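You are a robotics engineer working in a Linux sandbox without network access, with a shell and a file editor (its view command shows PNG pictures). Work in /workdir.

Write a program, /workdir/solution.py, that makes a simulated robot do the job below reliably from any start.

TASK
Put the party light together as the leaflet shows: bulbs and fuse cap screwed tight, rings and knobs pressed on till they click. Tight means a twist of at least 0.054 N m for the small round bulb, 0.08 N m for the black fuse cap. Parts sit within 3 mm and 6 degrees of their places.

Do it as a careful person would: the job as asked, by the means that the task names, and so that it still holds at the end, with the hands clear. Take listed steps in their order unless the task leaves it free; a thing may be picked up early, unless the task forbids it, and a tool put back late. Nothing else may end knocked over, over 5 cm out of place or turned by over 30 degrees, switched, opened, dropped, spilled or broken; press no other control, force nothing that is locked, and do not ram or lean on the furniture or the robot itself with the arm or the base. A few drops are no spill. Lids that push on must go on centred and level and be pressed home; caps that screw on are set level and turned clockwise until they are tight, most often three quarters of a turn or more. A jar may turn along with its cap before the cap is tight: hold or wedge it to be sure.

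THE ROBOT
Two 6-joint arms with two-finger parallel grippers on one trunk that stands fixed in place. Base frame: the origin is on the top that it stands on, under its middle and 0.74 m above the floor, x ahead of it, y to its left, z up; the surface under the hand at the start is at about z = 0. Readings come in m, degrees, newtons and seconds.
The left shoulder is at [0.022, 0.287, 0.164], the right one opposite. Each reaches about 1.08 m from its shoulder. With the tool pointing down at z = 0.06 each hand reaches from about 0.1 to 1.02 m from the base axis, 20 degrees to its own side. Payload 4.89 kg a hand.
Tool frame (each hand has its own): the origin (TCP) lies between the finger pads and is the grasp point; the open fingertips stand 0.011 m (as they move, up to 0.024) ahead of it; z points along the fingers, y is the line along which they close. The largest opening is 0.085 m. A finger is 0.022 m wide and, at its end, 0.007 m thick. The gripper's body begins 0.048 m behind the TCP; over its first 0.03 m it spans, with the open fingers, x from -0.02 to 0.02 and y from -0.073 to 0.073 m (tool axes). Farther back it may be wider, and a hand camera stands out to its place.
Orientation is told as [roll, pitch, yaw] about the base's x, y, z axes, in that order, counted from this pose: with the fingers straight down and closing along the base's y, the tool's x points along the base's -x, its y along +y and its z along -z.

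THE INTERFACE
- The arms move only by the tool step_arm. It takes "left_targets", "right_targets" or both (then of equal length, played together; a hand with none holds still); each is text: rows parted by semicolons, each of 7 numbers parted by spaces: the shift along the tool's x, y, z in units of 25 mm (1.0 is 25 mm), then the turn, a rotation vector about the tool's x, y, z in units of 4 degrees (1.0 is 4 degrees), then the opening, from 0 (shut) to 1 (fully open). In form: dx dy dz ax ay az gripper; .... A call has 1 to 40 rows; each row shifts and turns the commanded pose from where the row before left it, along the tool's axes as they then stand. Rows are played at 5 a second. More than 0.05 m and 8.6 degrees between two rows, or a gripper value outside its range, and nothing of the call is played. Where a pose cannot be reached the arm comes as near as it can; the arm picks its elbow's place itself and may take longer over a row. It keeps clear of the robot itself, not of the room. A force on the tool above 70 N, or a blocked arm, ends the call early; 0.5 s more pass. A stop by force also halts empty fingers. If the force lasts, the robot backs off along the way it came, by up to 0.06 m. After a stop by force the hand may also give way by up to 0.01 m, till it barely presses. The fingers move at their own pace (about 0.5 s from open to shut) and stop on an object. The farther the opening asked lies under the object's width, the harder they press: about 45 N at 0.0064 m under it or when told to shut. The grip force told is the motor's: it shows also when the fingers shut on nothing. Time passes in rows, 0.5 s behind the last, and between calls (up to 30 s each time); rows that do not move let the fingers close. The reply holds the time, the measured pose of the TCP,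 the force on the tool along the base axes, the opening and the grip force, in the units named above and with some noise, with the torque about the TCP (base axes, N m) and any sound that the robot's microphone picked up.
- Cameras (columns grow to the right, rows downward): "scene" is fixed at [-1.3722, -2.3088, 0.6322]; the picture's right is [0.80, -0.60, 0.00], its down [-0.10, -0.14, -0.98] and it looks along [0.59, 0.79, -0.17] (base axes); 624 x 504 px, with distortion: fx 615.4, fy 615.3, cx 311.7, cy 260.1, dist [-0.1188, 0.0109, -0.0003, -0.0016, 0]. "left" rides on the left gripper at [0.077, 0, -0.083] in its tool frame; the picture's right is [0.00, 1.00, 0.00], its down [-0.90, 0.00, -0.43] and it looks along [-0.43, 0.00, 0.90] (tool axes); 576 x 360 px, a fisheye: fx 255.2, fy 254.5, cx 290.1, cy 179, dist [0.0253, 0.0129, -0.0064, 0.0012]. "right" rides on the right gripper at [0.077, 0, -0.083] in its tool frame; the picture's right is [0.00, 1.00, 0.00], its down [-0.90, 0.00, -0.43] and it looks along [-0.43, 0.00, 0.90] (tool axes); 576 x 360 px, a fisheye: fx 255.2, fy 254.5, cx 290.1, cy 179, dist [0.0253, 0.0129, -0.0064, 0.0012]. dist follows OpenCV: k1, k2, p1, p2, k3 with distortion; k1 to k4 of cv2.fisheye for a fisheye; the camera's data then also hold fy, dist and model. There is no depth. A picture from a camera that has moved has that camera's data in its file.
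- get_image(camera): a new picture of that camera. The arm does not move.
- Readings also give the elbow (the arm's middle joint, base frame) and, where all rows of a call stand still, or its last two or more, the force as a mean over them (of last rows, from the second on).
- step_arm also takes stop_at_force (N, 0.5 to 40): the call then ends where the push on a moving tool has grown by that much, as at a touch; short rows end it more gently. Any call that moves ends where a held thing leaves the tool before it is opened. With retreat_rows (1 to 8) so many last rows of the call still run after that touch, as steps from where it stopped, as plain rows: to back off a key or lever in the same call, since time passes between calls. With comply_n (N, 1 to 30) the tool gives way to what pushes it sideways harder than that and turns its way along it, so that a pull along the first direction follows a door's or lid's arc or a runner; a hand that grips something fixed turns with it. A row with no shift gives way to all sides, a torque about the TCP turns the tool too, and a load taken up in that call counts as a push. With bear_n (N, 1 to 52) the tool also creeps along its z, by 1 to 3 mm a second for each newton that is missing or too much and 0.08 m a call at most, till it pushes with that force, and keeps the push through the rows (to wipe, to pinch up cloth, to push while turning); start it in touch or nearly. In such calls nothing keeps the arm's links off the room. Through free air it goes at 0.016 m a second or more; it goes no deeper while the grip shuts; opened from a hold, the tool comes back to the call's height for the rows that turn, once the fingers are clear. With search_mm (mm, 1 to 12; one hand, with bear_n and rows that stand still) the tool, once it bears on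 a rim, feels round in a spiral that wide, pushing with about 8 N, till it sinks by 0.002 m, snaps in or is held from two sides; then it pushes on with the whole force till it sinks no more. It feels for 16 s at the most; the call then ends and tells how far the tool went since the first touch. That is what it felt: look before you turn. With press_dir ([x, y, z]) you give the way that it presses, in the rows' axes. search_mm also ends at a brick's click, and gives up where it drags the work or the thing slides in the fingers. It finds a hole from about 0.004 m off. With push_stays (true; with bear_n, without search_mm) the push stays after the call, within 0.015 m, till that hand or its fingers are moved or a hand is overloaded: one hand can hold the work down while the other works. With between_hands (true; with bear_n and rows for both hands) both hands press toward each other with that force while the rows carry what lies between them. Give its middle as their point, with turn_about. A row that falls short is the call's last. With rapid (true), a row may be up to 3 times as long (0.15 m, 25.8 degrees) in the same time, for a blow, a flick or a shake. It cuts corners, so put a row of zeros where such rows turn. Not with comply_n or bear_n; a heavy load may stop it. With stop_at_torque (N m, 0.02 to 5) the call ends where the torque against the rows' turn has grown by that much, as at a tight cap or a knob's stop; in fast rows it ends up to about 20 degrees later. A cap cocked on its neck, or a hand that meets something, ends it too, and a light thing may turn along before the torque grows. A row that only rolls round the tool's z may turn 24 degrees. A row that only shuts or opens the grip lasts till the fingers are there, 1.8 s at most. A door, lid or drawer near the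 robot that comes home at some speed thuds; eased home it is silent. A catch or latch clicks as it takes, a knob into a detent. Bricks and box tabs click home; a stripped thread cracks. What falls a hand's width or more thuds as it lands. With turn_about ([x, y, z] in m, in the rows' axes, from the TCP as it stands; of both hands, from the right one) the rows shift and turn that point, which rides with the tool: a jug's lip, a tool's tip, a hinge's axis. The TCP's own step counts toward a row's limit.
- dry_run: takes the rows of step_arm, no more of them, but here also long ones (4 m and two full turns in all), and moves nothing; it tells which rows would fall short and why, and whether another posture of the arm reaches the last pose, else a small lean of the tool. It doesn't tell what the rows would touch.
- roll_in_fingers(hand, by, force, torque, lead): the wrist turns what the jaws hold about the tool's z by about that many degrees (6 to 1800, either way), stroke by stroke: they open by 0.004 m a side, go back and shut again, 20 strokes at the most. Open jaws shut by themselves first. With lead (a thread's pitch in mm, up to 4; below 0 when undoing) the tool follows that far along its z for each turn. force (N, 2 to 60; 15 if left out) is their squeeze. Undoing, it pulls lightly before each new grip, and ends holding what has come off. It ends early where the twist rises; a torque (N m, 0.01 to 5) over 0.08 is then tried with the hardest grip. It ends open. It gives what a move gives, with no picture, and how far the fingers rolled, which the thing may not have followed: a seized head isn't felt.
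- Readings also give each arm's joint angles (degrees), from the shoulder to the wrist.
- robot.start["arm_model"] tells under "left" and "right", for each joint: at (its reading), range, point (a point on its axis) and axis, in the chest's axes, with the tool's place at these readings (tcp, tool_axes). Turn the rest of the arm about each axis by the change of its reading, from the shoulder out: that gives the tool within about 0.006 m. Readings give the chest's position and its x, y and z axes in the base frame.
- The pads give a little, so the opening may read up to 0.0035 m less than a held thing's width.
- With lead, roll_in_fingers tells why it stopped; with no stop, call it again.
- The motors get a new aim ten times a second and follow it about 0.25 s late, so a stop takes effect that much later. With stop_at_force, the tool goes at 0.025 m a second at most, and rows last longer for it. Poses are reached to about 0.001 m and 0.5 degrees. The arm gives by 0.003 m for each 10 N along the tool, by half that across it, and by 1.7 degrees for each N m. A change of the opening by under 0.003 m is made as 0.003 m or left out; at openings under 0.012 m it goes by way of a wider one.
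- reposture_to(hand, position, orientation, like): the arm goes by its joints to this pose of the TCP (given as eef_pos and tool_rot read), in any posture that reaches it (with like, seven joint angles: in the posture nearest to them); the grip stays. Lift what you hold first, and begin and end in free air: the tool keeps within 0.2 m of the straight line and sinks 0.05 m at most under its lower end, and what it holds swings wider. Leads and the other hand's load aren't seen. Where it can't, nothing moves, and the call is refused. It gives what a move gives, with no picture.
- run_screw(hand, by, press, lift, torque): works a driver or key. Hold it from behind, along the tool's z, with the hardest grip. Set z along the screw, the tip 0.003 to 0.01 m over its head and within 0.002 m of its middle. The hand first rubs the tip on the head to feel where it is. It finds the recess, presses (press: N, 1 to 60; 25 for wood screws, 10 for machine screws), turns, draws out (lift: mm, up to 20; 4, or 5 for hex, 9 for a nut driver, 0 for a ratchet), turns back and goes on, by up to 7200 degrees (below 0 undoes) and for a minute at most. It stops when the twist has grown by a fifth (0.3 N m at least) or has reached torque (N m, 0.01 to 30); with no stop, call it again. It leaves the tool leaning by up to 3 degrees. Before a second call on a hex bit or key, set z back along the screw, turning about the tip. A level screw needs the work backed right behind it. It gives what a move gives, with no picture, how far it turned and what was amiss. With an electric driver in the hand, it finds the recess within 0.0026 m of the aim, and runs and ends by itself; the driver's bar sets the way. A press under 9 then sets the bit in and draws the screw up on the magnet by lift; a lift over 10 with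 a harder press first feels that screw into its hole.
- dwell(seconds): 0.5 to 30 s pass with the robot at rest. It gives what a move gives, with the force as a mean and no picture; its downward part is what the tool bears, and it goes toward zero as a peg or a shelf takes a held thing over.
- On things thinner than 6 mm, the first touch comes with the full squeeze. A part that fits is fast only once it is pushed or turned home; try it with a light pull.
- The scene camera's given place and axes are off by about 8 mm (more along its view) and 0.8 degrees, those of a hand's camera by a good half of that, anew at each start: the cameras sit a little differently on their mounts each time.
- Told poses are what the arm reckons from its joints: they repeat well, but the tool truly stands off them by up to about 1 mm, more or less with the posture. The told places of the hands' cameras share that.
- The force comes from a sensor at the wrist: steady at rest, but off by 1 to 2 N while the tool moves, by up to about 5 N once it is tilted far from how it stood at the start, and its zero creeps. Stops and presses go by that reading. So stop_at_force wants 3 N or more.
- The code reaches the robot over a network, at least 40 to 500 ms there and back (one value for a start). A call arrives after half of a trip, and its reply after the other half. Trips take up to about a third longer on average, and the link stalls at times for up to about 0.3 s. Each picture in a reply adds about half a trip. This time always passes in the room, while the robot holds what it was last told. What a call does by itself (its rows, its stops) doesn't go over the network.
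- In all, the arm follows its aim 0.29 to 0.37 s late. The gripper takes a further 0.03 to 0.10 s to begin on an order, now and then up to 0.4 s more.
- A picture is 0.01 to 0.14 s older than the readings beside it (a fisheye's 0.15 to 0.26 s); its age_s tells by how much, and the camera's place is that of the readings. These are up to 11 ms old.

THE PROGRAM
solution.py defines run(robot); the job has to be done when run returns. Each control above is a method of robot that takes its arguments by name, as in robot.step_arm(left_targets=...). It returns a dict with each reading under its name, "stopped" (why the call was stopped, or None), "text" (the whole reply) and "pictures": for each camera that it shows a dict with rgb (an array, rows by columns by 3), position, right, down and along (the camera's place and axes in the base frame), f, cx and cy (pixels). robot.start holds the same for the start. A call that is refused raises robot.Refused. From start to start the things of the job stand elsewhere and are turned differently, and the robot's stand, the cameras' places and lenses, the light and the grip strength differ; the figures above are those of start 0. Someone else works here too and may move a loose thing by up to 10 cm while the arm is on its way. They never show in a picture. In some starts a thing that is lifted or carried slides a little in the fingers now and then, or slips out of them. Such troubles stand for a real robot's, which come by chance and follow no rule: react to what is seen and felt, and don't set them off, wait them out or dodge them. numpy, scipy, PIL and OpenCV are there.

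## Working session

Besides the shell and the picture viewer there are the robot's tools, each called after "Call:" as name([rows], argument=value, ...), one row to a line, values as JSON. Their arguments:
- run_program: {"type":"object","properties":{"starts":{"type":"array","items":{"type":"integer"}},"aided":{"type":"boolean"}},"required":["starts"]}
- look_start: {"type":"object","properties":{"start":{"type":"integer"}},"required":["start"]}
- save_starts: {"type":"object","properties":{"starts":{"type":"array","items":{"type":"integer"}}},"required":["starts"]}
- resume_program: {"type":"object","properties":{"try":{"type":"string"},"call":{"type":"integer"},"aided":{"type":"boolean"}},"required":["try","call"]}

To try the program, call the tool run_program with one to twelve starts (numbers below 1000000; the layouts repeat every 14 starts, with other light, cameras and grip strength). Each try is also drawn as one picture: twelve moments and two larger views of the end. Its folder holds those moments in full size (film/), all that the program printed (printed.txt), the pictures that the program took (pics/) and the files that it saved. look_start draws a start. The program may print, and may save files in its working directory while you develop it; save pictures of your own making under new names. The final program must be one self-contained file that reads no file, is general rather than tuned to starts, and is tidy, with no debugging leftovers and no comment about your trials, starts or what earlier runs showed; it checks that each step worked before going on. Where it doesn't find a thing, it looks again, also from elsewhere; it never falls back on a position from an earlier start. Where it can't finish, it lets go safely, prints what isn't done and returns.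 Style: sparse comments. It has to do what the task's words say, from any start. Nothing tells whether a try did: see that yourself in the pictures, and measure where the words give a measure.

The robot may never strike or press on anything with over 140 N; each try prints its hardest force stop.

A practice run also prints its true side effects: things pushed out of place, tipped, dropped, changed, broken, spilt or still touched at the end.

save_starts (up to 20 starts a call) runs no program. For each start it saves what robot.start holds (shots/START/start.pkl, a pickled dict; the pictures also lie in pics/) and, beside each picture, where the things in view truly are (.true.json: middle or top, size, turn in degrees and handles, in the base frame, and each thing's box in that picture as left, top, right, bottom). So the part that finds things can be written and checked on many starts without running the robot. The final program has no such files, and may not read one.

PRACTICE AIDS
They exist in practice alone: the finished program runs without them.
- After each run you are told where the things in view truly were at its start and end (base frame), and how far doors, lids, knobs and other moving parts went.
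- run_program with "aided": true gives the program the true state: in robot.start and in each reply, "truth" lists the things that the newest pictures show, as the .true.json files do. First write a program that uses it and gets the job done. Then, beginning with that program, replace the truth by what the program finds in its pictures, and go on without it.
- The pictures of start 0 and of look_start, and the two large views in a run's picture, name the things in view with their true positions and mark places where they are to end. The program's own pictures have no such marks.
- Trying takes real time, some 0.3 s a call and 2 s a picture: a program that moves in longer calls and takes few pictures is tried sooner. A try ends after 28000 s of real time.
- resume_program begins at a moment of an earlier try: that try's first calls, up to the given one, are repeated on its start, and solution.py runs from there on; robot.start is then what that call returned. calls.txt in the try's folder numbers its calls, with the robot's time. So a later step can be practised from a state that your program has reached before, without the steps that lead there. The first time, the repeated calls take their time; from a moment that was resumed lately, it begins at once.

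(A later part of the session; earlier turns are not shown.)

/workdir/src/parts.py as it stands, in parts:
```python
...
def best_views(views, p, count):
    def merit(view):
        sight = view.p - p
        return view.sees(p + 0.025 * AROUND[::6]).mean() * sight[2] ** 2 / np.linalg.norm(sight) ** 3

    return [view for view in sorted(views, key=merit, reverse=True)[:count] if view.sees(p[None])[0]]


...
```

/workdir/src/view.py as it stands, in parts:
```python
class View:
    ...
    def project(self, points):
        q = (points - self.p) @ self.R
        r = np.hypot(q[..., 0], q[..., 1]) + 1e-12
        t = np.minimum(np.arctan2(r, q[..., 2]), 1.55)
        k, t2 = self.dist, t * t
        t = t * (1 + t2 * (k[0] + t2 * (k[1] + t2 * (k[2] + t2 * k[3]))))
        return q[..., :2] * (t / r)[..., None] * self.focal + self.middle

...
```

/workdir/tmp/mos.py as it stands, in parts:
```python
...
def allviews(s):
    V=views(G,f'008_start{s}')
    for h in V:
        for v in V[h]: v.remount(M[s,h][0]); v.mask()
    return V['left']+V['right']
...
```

```bash
cd /workdir; cat src/arm0.py src/x0.py src/e3.py; cat tmp/mos.py tmp/det.py tmp/dev.py
```

```text
def angle_between(A, B):
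    return np.degrees(np.linalg.norm(cv2.Rodrigues(A.T @ B)[0]))


def part_way(A, B, share):
    return A @ cv2.Rodrigues(cv2.Rodrigues(A.T @ B)[0] * share)[0]


class Arm:
    """One arm; keeps track of the pose that it was last told, since rows count from there."""

    def __init__(self, rig, hand):
        self.rig, self.hand = rig, hand
        self.chain = Chain(hand, rig.robot.start["arm_model"][hand])
        self.aim, self.opening, self.mount = self.pose, 0.085, np.zeros(6)

    def reads(self, name):
        return np.array(self.rig.reading[f"{self.hand}_{name}"])

    @property
    def pose(self):
        return self.reads("eef_pos"), Rotation.from_euler("xyz", self.reads("tool_rot"), degrees=True).as_matrix() @ TOOL_DOWN

    def rows(self, poses, hold):
        (p, R), rows = self.aim, []
        for q, Q in list(poses) + [poses[-1] if poses else self.aim] * hold:
            turned = np.degrees(Rotation.from_matrix(R.T @ Q).as_rotvec())
            rows.append([*(R.T @ (q - p) / 0.025), *(turned / 4), np.clip(self.opening / 0.085, 0, 1)])
            p, R = q, Q
        return ";".join(" ".join(f"{value:.5f}" for value in row) for row in rows)

    def settle(self, target=None):
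        p, R = self.pose
        if target is None or np.linalg.norm(p - target[0]) > 0.0012 or angle_between(R, target[1]) > 0.45:
            self.aim = p, R
        else:
            self.aim = target[0] + 0.3 * (p - target[0]), part_way(target[1], R, 0.3)

    def play(self, poses, hold=2, **options):
        poses = list(poses)
        while True:
            now, poses = poses[: 40 - hold], poses[40 - hold:]
            reply = self.rig.call("step_arm", **{f"{self.hand}_targets": self.rows(now, 0 if poses else hold)}, **options)
            cut = reply["stopped"] is not None or "out of reach" in reply["text"]
            if cut or not poses:
                self.settle(None if cut or "bear_n" in options else now[-1] if now else self.aim)
                return reply
            self.aim = now[-1]

    def line(self, p, R=None, step=0.02, **options):
        start, axes = self.aim
        R = axes if R is None else R
        n = int(np.ceil(max(1, np.linalg.norm(p - start) / step, angle_between(axes, R) / 8)))
        return self.play([(start + (p - start) * t, part_way(axes, R, t)) for t in np.arange(1, n + 1) / n], **options)

    def swing(self, p, R):
        a, b = self.chain.chart(*self.aim), self.chain.chart(p, R)
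        for n in range(1, 200):
            poses = [self.chain.pose(a + (b - a) * t) for t in np.linspace(0, 1, n + 1)]
            if all(np.linalg.norm(u[0] - v[0]) < 0.04 and angle_between(u[1], v[1]) < 8.3 for u, v in zip(poses, poses[1:])):
                return self.play(poses[1:])

    def grip(self, width):
        self.opening = width
        self.play([], hold=1)
        return float(self.reads("gripper_width"))

    def look(self):
        picture = self.rig.call("get_image", camera=self.hand)
        self.rig.truth = picture.get("truth")
        L = self.chain.links(self.chain.chart(*self.pose))
        return View(picture["pictures"][self.hand], self.pose[0], self.mount, float(self.reads("gripper_width")), MAST if L is None else joined(MAST, L))

import pickle, os
class Rig:
    def __init__(self, robot):
        self.robot, self.reading = robot, robot.start
        self.arms = {h: Arm(self, h) for h in HANDS}
        self.log = open('log.txt', 'w'); self.verbose = False; self.n=0

    def call(self, name, **kw):
        r = getattr(self.robot, name)(**kw); self.n+=1
        self.log.write(f'## {self.n} {name} { {k:(v if not isinstance(v,str) else v[-60:]) for k,v in kw.items()} }\n' + r['text'] + '\n'); self.log.flush()
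        if 'left_eef_pos' in r:
            self.reading = r
            h = kw.get('hand', 'left' if 'left_targets' in kw else 'right')
            notes = ' | '.join(l for l in r['text'].split('\n') if not l.startswith(('left_', 'right_', 'chest', 'time', 'left joints', 'right joints')))
            if self.verbose or notes:
                print(f"{self.n} {name[:4]} {h[0]} t{r['time']}", {k: v for k, v in kw.items() if not k.endswith('targets') and k!='hand'} or '', np.round(np.array(r[h + '_eef_pos']) * 1000, 1), r[h + '_tool_rot'], 'F', r[h + '_wrist_force'], 'T', r[h + '_torque'], 'w', r[h + '_gripper_width'], r[h + '_grip_force'], notes)
        return r
ML=np.array([0.00078486,0.00200248,0.00410709,0.00250888,-0.00206392,0.00348577]); CL=np.array([0.30518337,0.14011989,0.05771756,-1.57150058])
MR=np.array([0.00144415,-0.0006241,0.00415875,-0.00133939,-0.00349121,0.00245655]); CR=np.array([0.30477891,0.14037792,0.05845779,-1.56986952])
def setup(robot):
    if 'arm_model' not in robot.start:
        robot.start['arm_model']={'left':{'point':[[0.06,0.42,0]]},'right':{'point':[[0.06,-0.42,0]]}}
    rig=Rig(robot); L,R=rig.arms['left'],rig.arms['right']; L.mount,R.mount=ML,MR
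    return rig,L,R
def V(*a): return np.array(a,float)
def up(arm,z): arm.line(point(arm.aim[0],z),step=0.03)
import pickle
SURVEY=[(0.50,0.16,0),(0.50,0.50,0),(0.52,0.46,-150),(0.52,0.17,-170),(0.32,0.15,-170),(0.20,0.16,-175),(0.30,0.15,-90),(0.36,0.42,-135),(0.30,0.66,-100),(0.34,0.60,0),(0.26,0.17,0)]
def both(b,T):
    P={h:b.path(h,*T[h]) for h in HANDS}
    n=max(len(p) for p in P.values())
    for h in HANDS:
        ch=b.ch[h]; c0=ch.chart(*b.pose(h)); c1=ch.chart(*T[h])
        P[h]=[ch.pose(c0+(c1-c0)*t) for t in np.linspace(0,1,n+1)[1:]]
    for i in range(0,n,38):
        r=b.call('step_arm',**{h+'_targets':b.rows(h,P[h][i:i+38],2 if i+38>=n else 0) for h in HANDS})
    for h in HANDS:
        if np.linalg.norm(b.pose(h)[0]-T[h][0])>0.003 or b.notes(r): b.chk(h,*T[h],r)
def run(robot):
    t0=time.time()
    b=Bot(robot); out=[]
    for x,y,yaw in SURVEY:
        both(b,{'left':(np.array([x,y,0.30]),tool_axes(yaw)),'right':(np.array([x,-y,0.30]),tool_axes(-yaw))})
        for h in HANDS:
            p=b.pic(h); p['rgb']=cv2.imencode('.png',p['rgb'])[1]
            out.append((h,p,{k:v for k,v in b.read.items() if k not in('pictures','text')}))
    pickle.dump(out,open('survey.pkl','wb'))
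    print('real',time.time()-t0)
from dev import *
G=load('kin.py','view.py','case.py','parts.py','find.py','space.py'); globals().update(G)
M=pickle.load(open('mounts.pkl','rb'))
def allviews(s):
    V=views(G,f'008_start{s}')
    for h in V:
        for v in V[h]: v.remount(M[s,h][0]); v.mask()
    return V['left']+V['right']
def mosaic(V,z=0.007,cell=0.001,lo=(-0.08,-0.72),hi=(0.74,0.8),pw=6):
    g=level_grid(lo,hi,cell,z); acc=0; W=1e-9
    for v in V:
        im,w=v.plan_view(g); w=w**pw; acc=acc+im*w[...,None]; W=W+w
    return acc/W[...,None]
if __name__=='__main__':
    s=int(sys.argv[1]); im=mosaic(allviews(s)).astype(np.uint8)[::-1,::-1,::-1].copy()
    for x in range(0,8): cv2.putText(im,'%.1f'%(x/10),(0,int(740-x*100)),0,0.4,(0,0,255))
    for y in range(-7,8): cv2.putText(im,'|%.1f'%(y/10),(int(800-y*100),812),0,0.4,(0,0,255))
    cv2.imwrite('m1.png',im)
from mos import *
import time,warnings
warnings.simplefilter('ignore')
for s in map(int,sys.argv[1:]):
    V=allviews(s); t0=time.time()
    P=find_parts(V,(-0.08,-0.72),(0.74,0.8)); B=find_block(V,(-0.08,-0.72),(0.74,0.8))
    T=truth(s); print('==',s,'block',B if B is None else np.round(B,3),'%.1fs'%(time.time()-t0))
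    for k in SHAPES:
        out=[]
        for p in P:
            if p.kind!=k: continue
            c=p.p-0.0083*p.R[:,2]*(k=='bulb')
            d=[np.linalg.norm(np.array(t['centre'][:2])-c[:2]) for t in T if k in t['name'].split()[-1] and (not p.colour or p.colour in t['name'])]
            out.append('%s(%.2f,%.2f)%.2f%s'%(p.colour[0] if p.colour else '',p.p[0],p.p[1],p.score,'[%.0f]'%(min(d)*1000) if d and min(d)<0.02 else ''))
        if out: print('  ',k,' '.join(out))
import json,glob,re,sys
from mont import mont
def load(*names):
    g={'__name__':'__main__'}
    exec(''.join(open('/workdir/src/'+n).read() for n in names),g)
    g.pop('__name__'); return g
import numpy as np,cv2
def pic(f):
    d=json.load(open(f[:-4]+'.json')); d['rgb']=cv2.imread(f)[...,::-1]; return d
def draw(v,pts,col=(0,255,0),im=None,s=1):
    if im is None: im=cv2.resize(v.soft[...,::-1].astype(np.uint8),None,fx=s,fy=s,interpolation=cv2.INTER_CUBIC)
    for u in v.project(pts):
        cv2.circle(im,(int(round((u[0]+.5)*s-.5)),int(round((u[1]+.5)*s-.5))),0 if s<3 else 1,col,-1)
    return im
import pickle
def survey(run):
    out=pickle.load(open(f'/workdir/runs/{run}/survey.pkl','rb'))
    for h,p,r in out: p['rgb']=cv2.imdecode(p['rgb'],1)
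    return out
def truth(s):
    seen={}
    for c in ['scene','left','right']:
        for t in json.load(open(f'/workdir/shots/{s%14}/pics/000_{c}.true.json'))['things']: seen[(t['name'],tuple(t['centre']))]=t
    return list(seen.values())
def views(G,run):
    S=survey(run); st=pickle.load(open('/workdir/shots/0/start.pkl','rb'))
    ch={h:G['Chain'](h,st['arm_model'][h]) for h in G['HANDS']}
    V={'left':[],'right':[]}
    for h,p,r in S:
        caps=[G['MAST']]
        for k in ch:
            R=G['Rotation'].from_euler('xyz',r[k+'_tool_rot'],degrees=True).as_matrix()@G['TOOL_DOWN']; P=np.array(r[k+'_eef_pos'])
            L=ch[k].links(ch[k].chart(P,R))
            if L is not None: caps.append(L)
            if k!=h: caps.append((np.array([P-0.14*R[:,2]]),np.array([P-0.04*R[:,2]]),np.array([0.09])))
        V[h].append(G['View'](p,np.array(r[h+'_eef_pos']),np.zeros(6),r[h+'_gripper_width'],G['joined'](*caps)))
    return V
```

```bash
cd /workdir/tmp; python3 mos.py 6; cp m1.png m2.png; python3 mos.py 9; cat ../src/x1.py ../src/x2.py ../src/x3.py
```

```text
def run(robot):
    rig=Rig(robot); L,R=rig.arms['left'],rig.arms['right']
    out={}
    def views(arm,c,yaws):
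        V=[]
        for dx,dy,z,yaw,pitch in yaws:
            A=tool_axes(yaw,pitch); arm.swing(np.array([c[0]+dx,c[1]+dy,z])-0.03*A[:,0]*0,A); V.append(arm.look())
        return calibrate(V,arm.mount)
    L.swing(np.array([0.3,0.6,0.3]),tool_axes(0))
    R.mount,caseR,ag=views(R,(0.305,0.10),[(0.02,0,0.2,0,0),(0.03,-0.06,0.15,40,0),(0,0,0.15,90,0),(-0.02,-0.03,0.16,150,0),(0.03,0,0.15,0,20)])
    print(R.mount,caseR,ag)
    for p in [(0.45,0.02),(0.2,-0.2),(0.17,0.0),(0.5,-0.25)]:
        R.swing(np.array([*p,0.2]),tool_axes(0)); R.look()
        for t in rig.truth: 
            if not any(k in t['name'] for k in('dome','reflector','case')): print(t)
    R.swing(np.array([0.35,-0.4,0.3]),tool_axes(0))
    L.mount,caseL,ag=views(L,(0.305,0.18),[(0.02,0,0.2,0,0),(0.03,0.06,0.15,-40,0),(0,0,0.15,-90,0),(-0.02,0.03,0.16,-150,0),(0.03,0,0.15,0,20)])
    print(L.mount,caseL,ag)
    pickle.dump((L.mount,caseL,R.mount,caseR),open('cal.pkl','wb'))
def run(robot):
    rig,L,R=setup(robot); rig.verbose=True
    for src,col,off in [((0.428,0.461),'red',0.0),((0.294,0.515),'yellow',0.0015)]:
        A=tool_axes(0)
        up(L,0.16); L.opening=0.058
        L.swing(point(src,0.16),A); L.line(point(src,0.06)); L.look(); L.line(point(src,0.026)); L.grip(0.036); L.look()
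        up(L,0.16); L.look()
        S=on_case(CL,LAMP_X[col],LAMP_Y)+V(off,0,0)
        L.swing(point(S,0.16),A); L.line(S+UP*0.051); L.look()
        L.line(S+UP*0.022,step=0.003,stop_at_force=5); L.look()
        L.play([],hold=4,bear_n=8,search_mm=4); L.look()
        L.grip(0.055); up(L,0.14); L.line(S+V(-0.03,0,0.07)); L.look()
def run(robot):
    rig,L,R=setup(robot)
    R.opening=0.025; L.opening=0.062
    F=V(0.216,-0.309,0.031); A=tool_axes(35,22); hold=V(-0.002,0,0.020)
    R.swing(point(F-A@hold,0.2),A); R.line(F-A@hold+UP*0.03); R.look(); rig.verbose=True
    R.line(F-A@hold,step=0.005,stop_at_force=6); R.look(); R.grip(0.002); R.look(); R.line(R.aim[0]+UP*0.03,step=0.005); up(R,0.2); R.look()
    S=on_case(CR,*HOLDER); A=tool_axes(60,22)
    R.swing(point(S-A@hold,0.2),A); R.line(S+UP*0.053-A@hold); R.look(); R.line(S+UP*0.028-A@hold,step=0.003,stop_at_force=4); R.look()
    print('contact z',(R.pose[0]+R.pose[1]@hold-S)*1000)
    R.grip(0.02); R.line(R.aim[0]+UP*0.03); R.look(); up(R,0.2)
    R.opening=0.045
    src=(0.436,-0.002); A=tool_axes(0); rig.verbose=False
    R.swing(point(src,0.2),A); R.line(point(src,0.032)); R.grip(0.019); up(R,0.2); R.look(); rig.verbose=True
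    A=tool_axes(60)
    R.swing(point(S,0.2),A); R.line(S+UP*0.075); R.look(); R.line(S+UP*0.04,step=0.003,stop_at_force=4); R.look()
    R.play([],hold=5,bear_n=6); R.look()
    for i in range(2):
        r=rig.call('roll_in_fingers',hand='right',by=1440,force=20,torque=0.15,lead=2.0); R.settle(); R.look()
        if r['stopped']: break
```

View /workdir/tmp/m2.png

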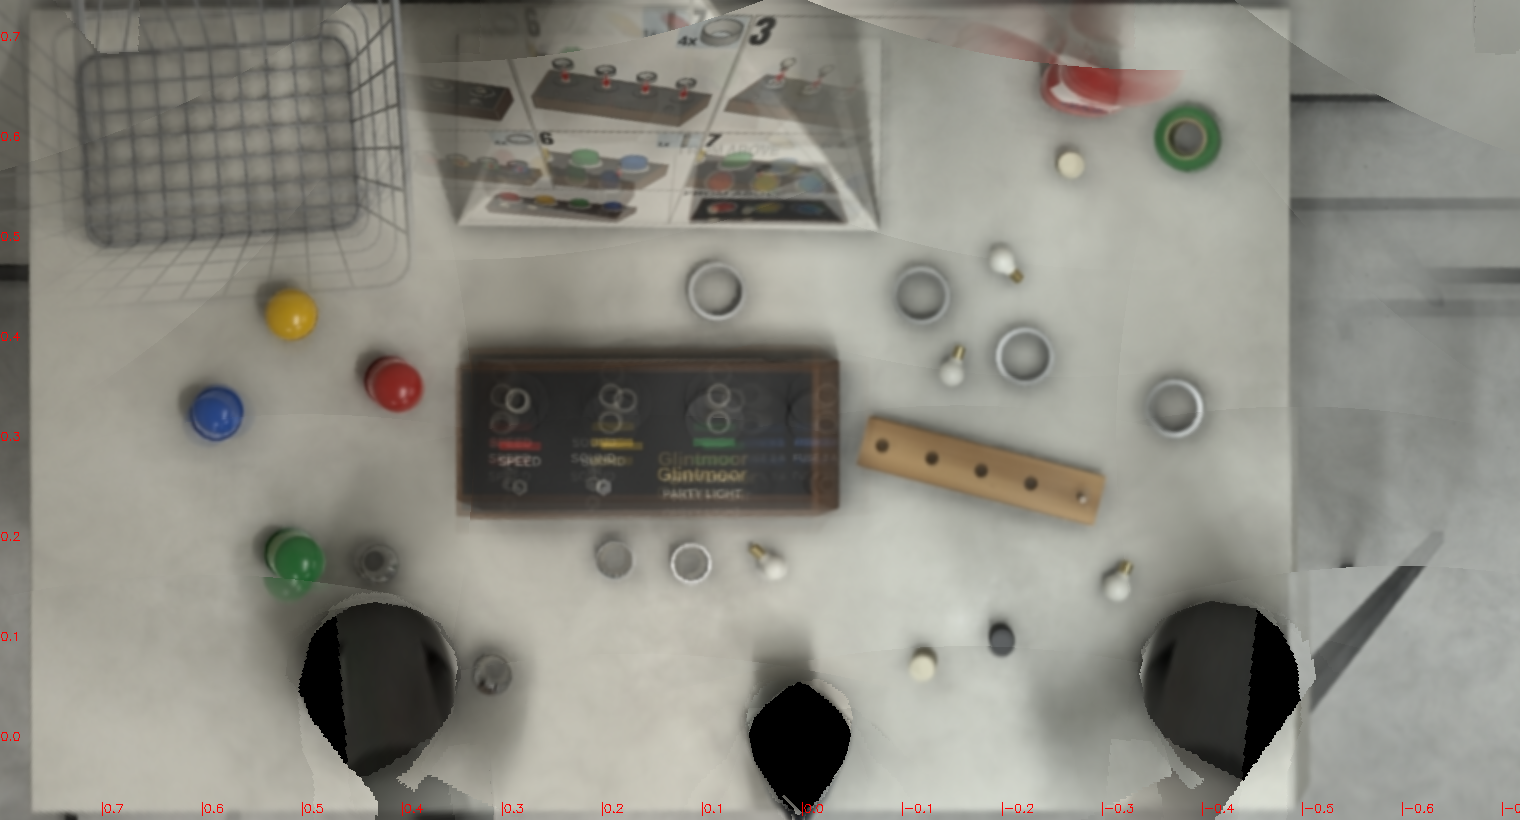

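```bash
cd /workdir/tmp; cat mont.py; cat > crop.py <<'EOF'
from mos import *
def crops(items,n=2,half=40,sc=2):
    out=[];cache={}
    for s,x,y in items:
        if s not in cache: cache={s:allviews(s)}
        p=np.array([x,y,0.013]); 
        for v in (best_views(cache[s],p,n)+[None]*n)[:n]:
            if v is None: out.append(np.zeros((2*half*sc,2*half*sc,3),np.uint8)); continue
            u=v.project(p); im=v.soft.copy(); im[v.open==0]*=np.array([1,.6,1],np.float32)
            c=cv2.getRectSubPix(im,(2*half,2*half),(float(u[0]),float(u[1])))
            c=cv2.resize(np.clip(c,0,255).astype(np.uint8)[...,::-1],None,fx=sc,fy=sc,interpolation=cv2.INTER_CUBIC)
            cv2.putText(c,f'{s} {x:.2f},{y:.2f}',(2,12),0,0.4,(0,0,255)); out.append(c)
    return out
def sheet(out,cols,f='m1.png'):
    out=out+[out[0]*0]*(-len(out)%cols)
    cv2.imwrite(f,np.vstack([np.hstack(out[i:i+cols]) for i in range(0,len(out),cols)]))
if __name__=='__main__':
    sheet(crops(eval(sys.argv[1])),8)
EOF
python3 det.py 0 4 6 7 2>&1 | cut -c1-330
```

```text
import cv2,numpy as np,glob,sys
def mont(fs,out,cols=3,crop=None,scale=1,flip=True,labels=None):
    ims=[]
    for i,f in enumerate(fs):
        im=cv2.imread(f) if isinstance(f,str) else f
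        if crop: im=im[crop[1]:crop[3],crop[0]:crop[2]]
        if flip: im=im[::-1,::-1]
        im=cv2.resize(im,None,fx=scale,fy=scale,interpolation=cv2.INTER_CUBIC)
        lab=labels[i] if labels else (f.split('/')[-1][:-4] if isinstance(f,str) else str(i))
        cv2.putText(im,lab,(3,14),cv2.FONT_HERSHEY_SIMPLEX,0.45,(0,255,255),1)
        ims.append(im)
    while len(ims)%cols: ims.append(ims[0]*0)
    cv2.imwrite(out,np.vstack([np.hstack(ims[i:i+cols]) for i in range(0,len(ims),cols)]))
== 0 block [ 0.228 -0.336 -1.567] 6.7s
   reflector (0.22,0.22)0.95[1] (0.15,0.11)0.89[1] (0.60,-0.54)0.78 (0.35,0.36)0.64[2] (0.30,0.43)0.60[2] (0.67,0.02)0.54 (-0.05,0.04)0.53 (0.54,-0.24)0.48 (0.70,-0.03)0.48 (0.60,0.14)0.45 (0.50,0.14)0.44 (0.15,-0.53)0.38 (0.71,-0.13)0.37 (0.17,0.63)0.33 (0.74,-0.62)0.31 (-0.05,0.08)0.31 (0.67,0.12)0.30
   bulb (0.34,-0.24)0.74[0] (0.21,-0.04)0.73[1] (0.16,-0.32)0.54 (0.54,0.13)0.42 (0.64,-0.06)0.40 (0.30,-0.13)0.37
   dome y(0.40,0.28)0.98[1] b(0.31,0.27)0.96[1] r(0.01,0.20)0.83[1] g(0.19,0.35)0.76[0]
   ring (0.16,0.04)0.81[0] (0.36,-0.50)0.73[0] (0.12,-0.08)0.67 (-0.04,-0.41)0.31
   cap (0.29,-0.26)0.87 (0.71,-0.09)0.36 (-0.09,0.31)0.36 (0.31,0.18)0.35 (0.29,-0.17)0.31
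   knob (0.39,-0.34)0.94 (0.40,-0.26)0.90 (0.37,-0.03)0.64 (0.37,-0.14)0.57 (0.37,0.12)0.40
== 4 block [ 0.243 -0.192 -1.459] 6.3s
   reflector (0.16,0.25)0.74[1] (0.60,-0.39)0.67 (0.26,0.40)0.59[4] (0.44,0.32)0.54[1] (0.19,0.66)0.45[7] (-0.04,-0.49)0.38 (0.05,-0.20)0.36 (0.53,0.32)0.36 (-0.08,0.32)0.35 (-0.08,0.70)0.34 (0.57,0.51)0.34 (-0.08,0.74)0.34 (0.71,0.16)0.33 (-0.05,0.75)0.32 (-0.05,0.07)0.32 (0.64,0.15)0.31 (-0.08,0.46)0.30
   bulb (0.23,-0.36)0.75[2] (0.44,-0.06)0.74[1] (0.43,0.15)0.73[0]
   dome b(0.33,0.49)0.99[0] g(0.23,0.51)0.94[1] y(0.31,0.68)0.94[1] r(0.42,0.57)0.92[1]
   ring (0.36,-0.18)0.87[1] (0.12,-0.01)0.70[1] (0.48,-0.25)0.67[1] (0.44,0.06)0.62
   cap (0.53,0.18)0.46 (0.54,0.09)0.39 (-0.07,0.36)0.33 (0.63,0.12)0.30
   knob (0.36,-0.32)0.85 (0.47,-0.17)0.80 (0.34,0.28)0.59 (0.64,-0.26)0.37
== 6 block [ 0.269 -0.182  4.461] 6.4s
   reflector (0.18,0.19)0.89[2] (0.18,0.11)0.81[1] (0.07,0.30)0.79[1] (0.60,-0.39)0.66 (-0.05,0.07)0.41 (0.53,-0.06)0.38 (-0.08,0.39)0.37 (0.19,0.04)0.36 (0.51,0.64)0.32 (-0.05,-0.48)0.30
   bulb (0.37,-0.15)0.78[0] (0.48,-0.20)0.72[1] (0.15,-0.32)0.66 (0.53,0.33)0.33 (0.68,0.02)0.32
   dome r(0.36,0.41)1.00[1] b(0.33,0.58)0.94[1] y(0.43,0.52)0.34[14]
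   ring (0.38,-0.23)0.78[0] (0.45,0.08)0.77[2] (0.33,-0.38)0.74 (0.44,-0.12)0.66[1] (0.51,0.69)0.48
   cap (0.53,0.19)0.49 (0.37,-0.03)0.49 (0.17,0.42)0.47 (0.53,0.10)0.43 (0.53,-0.01)0.42
   knob (0.57,-0.27)0.89 (0.08,-0.12)0.87 (0.64,-0.26)0.34
== 7 block [ 0.223 -0.241 -1.576] 6.4s
   reflector (0.22,0.17)0.81[1] (0.60,-0.49)0.77 (0.44,0.37)0.69[1] (0.68,0.53)0.45 (0.52,-0.10)0.43 (-0.08,0.36)0.39 (0.62,0.15)0.38 (0.52,0.28)0.38 (0.69,0.21)0.37 (-0.05,-0.58)0.34 (-0.01,0.39)0.32 (-0.05,0.05)0.32 (-0.05,0.66)0.32 (0.74,-0.11)0.32 (-0.01,-0.41)0.30
   bulb (0.30,-0.18)0.80[1] (0.39,-0.39)0.71[1] (0.34,-0.50)0.66[1] (0.68,0.25)0.44 (0.23,0.04)0.36
   dome y(0.37,0.22)0.99[0] r(0.36,0.33)0.94[1] g(0.43,0.44)0.90[1] b(0.29,0.23)0.89[1]
   ring (0.51,-0.26)0.72[1] (0.25,-0.44)0.70[1] (0.03,-0.09)0.65[1] (0.54,-0.38)0.46 (0.42,0.02)0.33 (0.72,-0.03)0.32
   cap (0.41,-0.18)1.00 (0.63,0.34)0.48 (0.19,0.39)0.47 (0.15,0.12)0.35 (0.61,0.22)0.34 (0.52,-0.08)0.32 (-0.08,0.70)0.30
   knob (0.34,-0.37)0.92 (0.35,-0.26)0.91 (0.40,-0.01)0.59
```

```bash
cd /workdir/tmp; python3 crop.py "[(6,0.175,0.423),(6,0.065,0.305),(6,0.10,-0.2),(6,0.175,0.035),(6,0.175,0.505),(6,0.425,0.51),(7,0.19,0.39),(7,0.15,0.12),(7,0.23,0.04),(7,0.42,0.02),(7,0.54,-0.38),(4,0.05,-0.2),(4,0.19,0.66),(3,0.5,-0.21),(0,0.30,-0.13),(0,0.35,0.36)]"; python3 mos.py 0; cp m1.png m2.png; python3 crop.py "[(6,0.175,0.423),(6,0.065,0.305),(6,0.10,-0.2),(6,0.175,0.035),(6,0.175,0.505),(6,0.425,0.51),(7,0.19,0.39),(7,0.15,0.12),(7,0.23,0.04),(7,0.42,0.02),(7,0.54,-0.38),(4,0.05,-0.2),(4,0.19,0.66),(3,0.5,-0.21),(0,0.30,-0.13),(0,0.35,0.36)]"
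```

```text
(no output)
```

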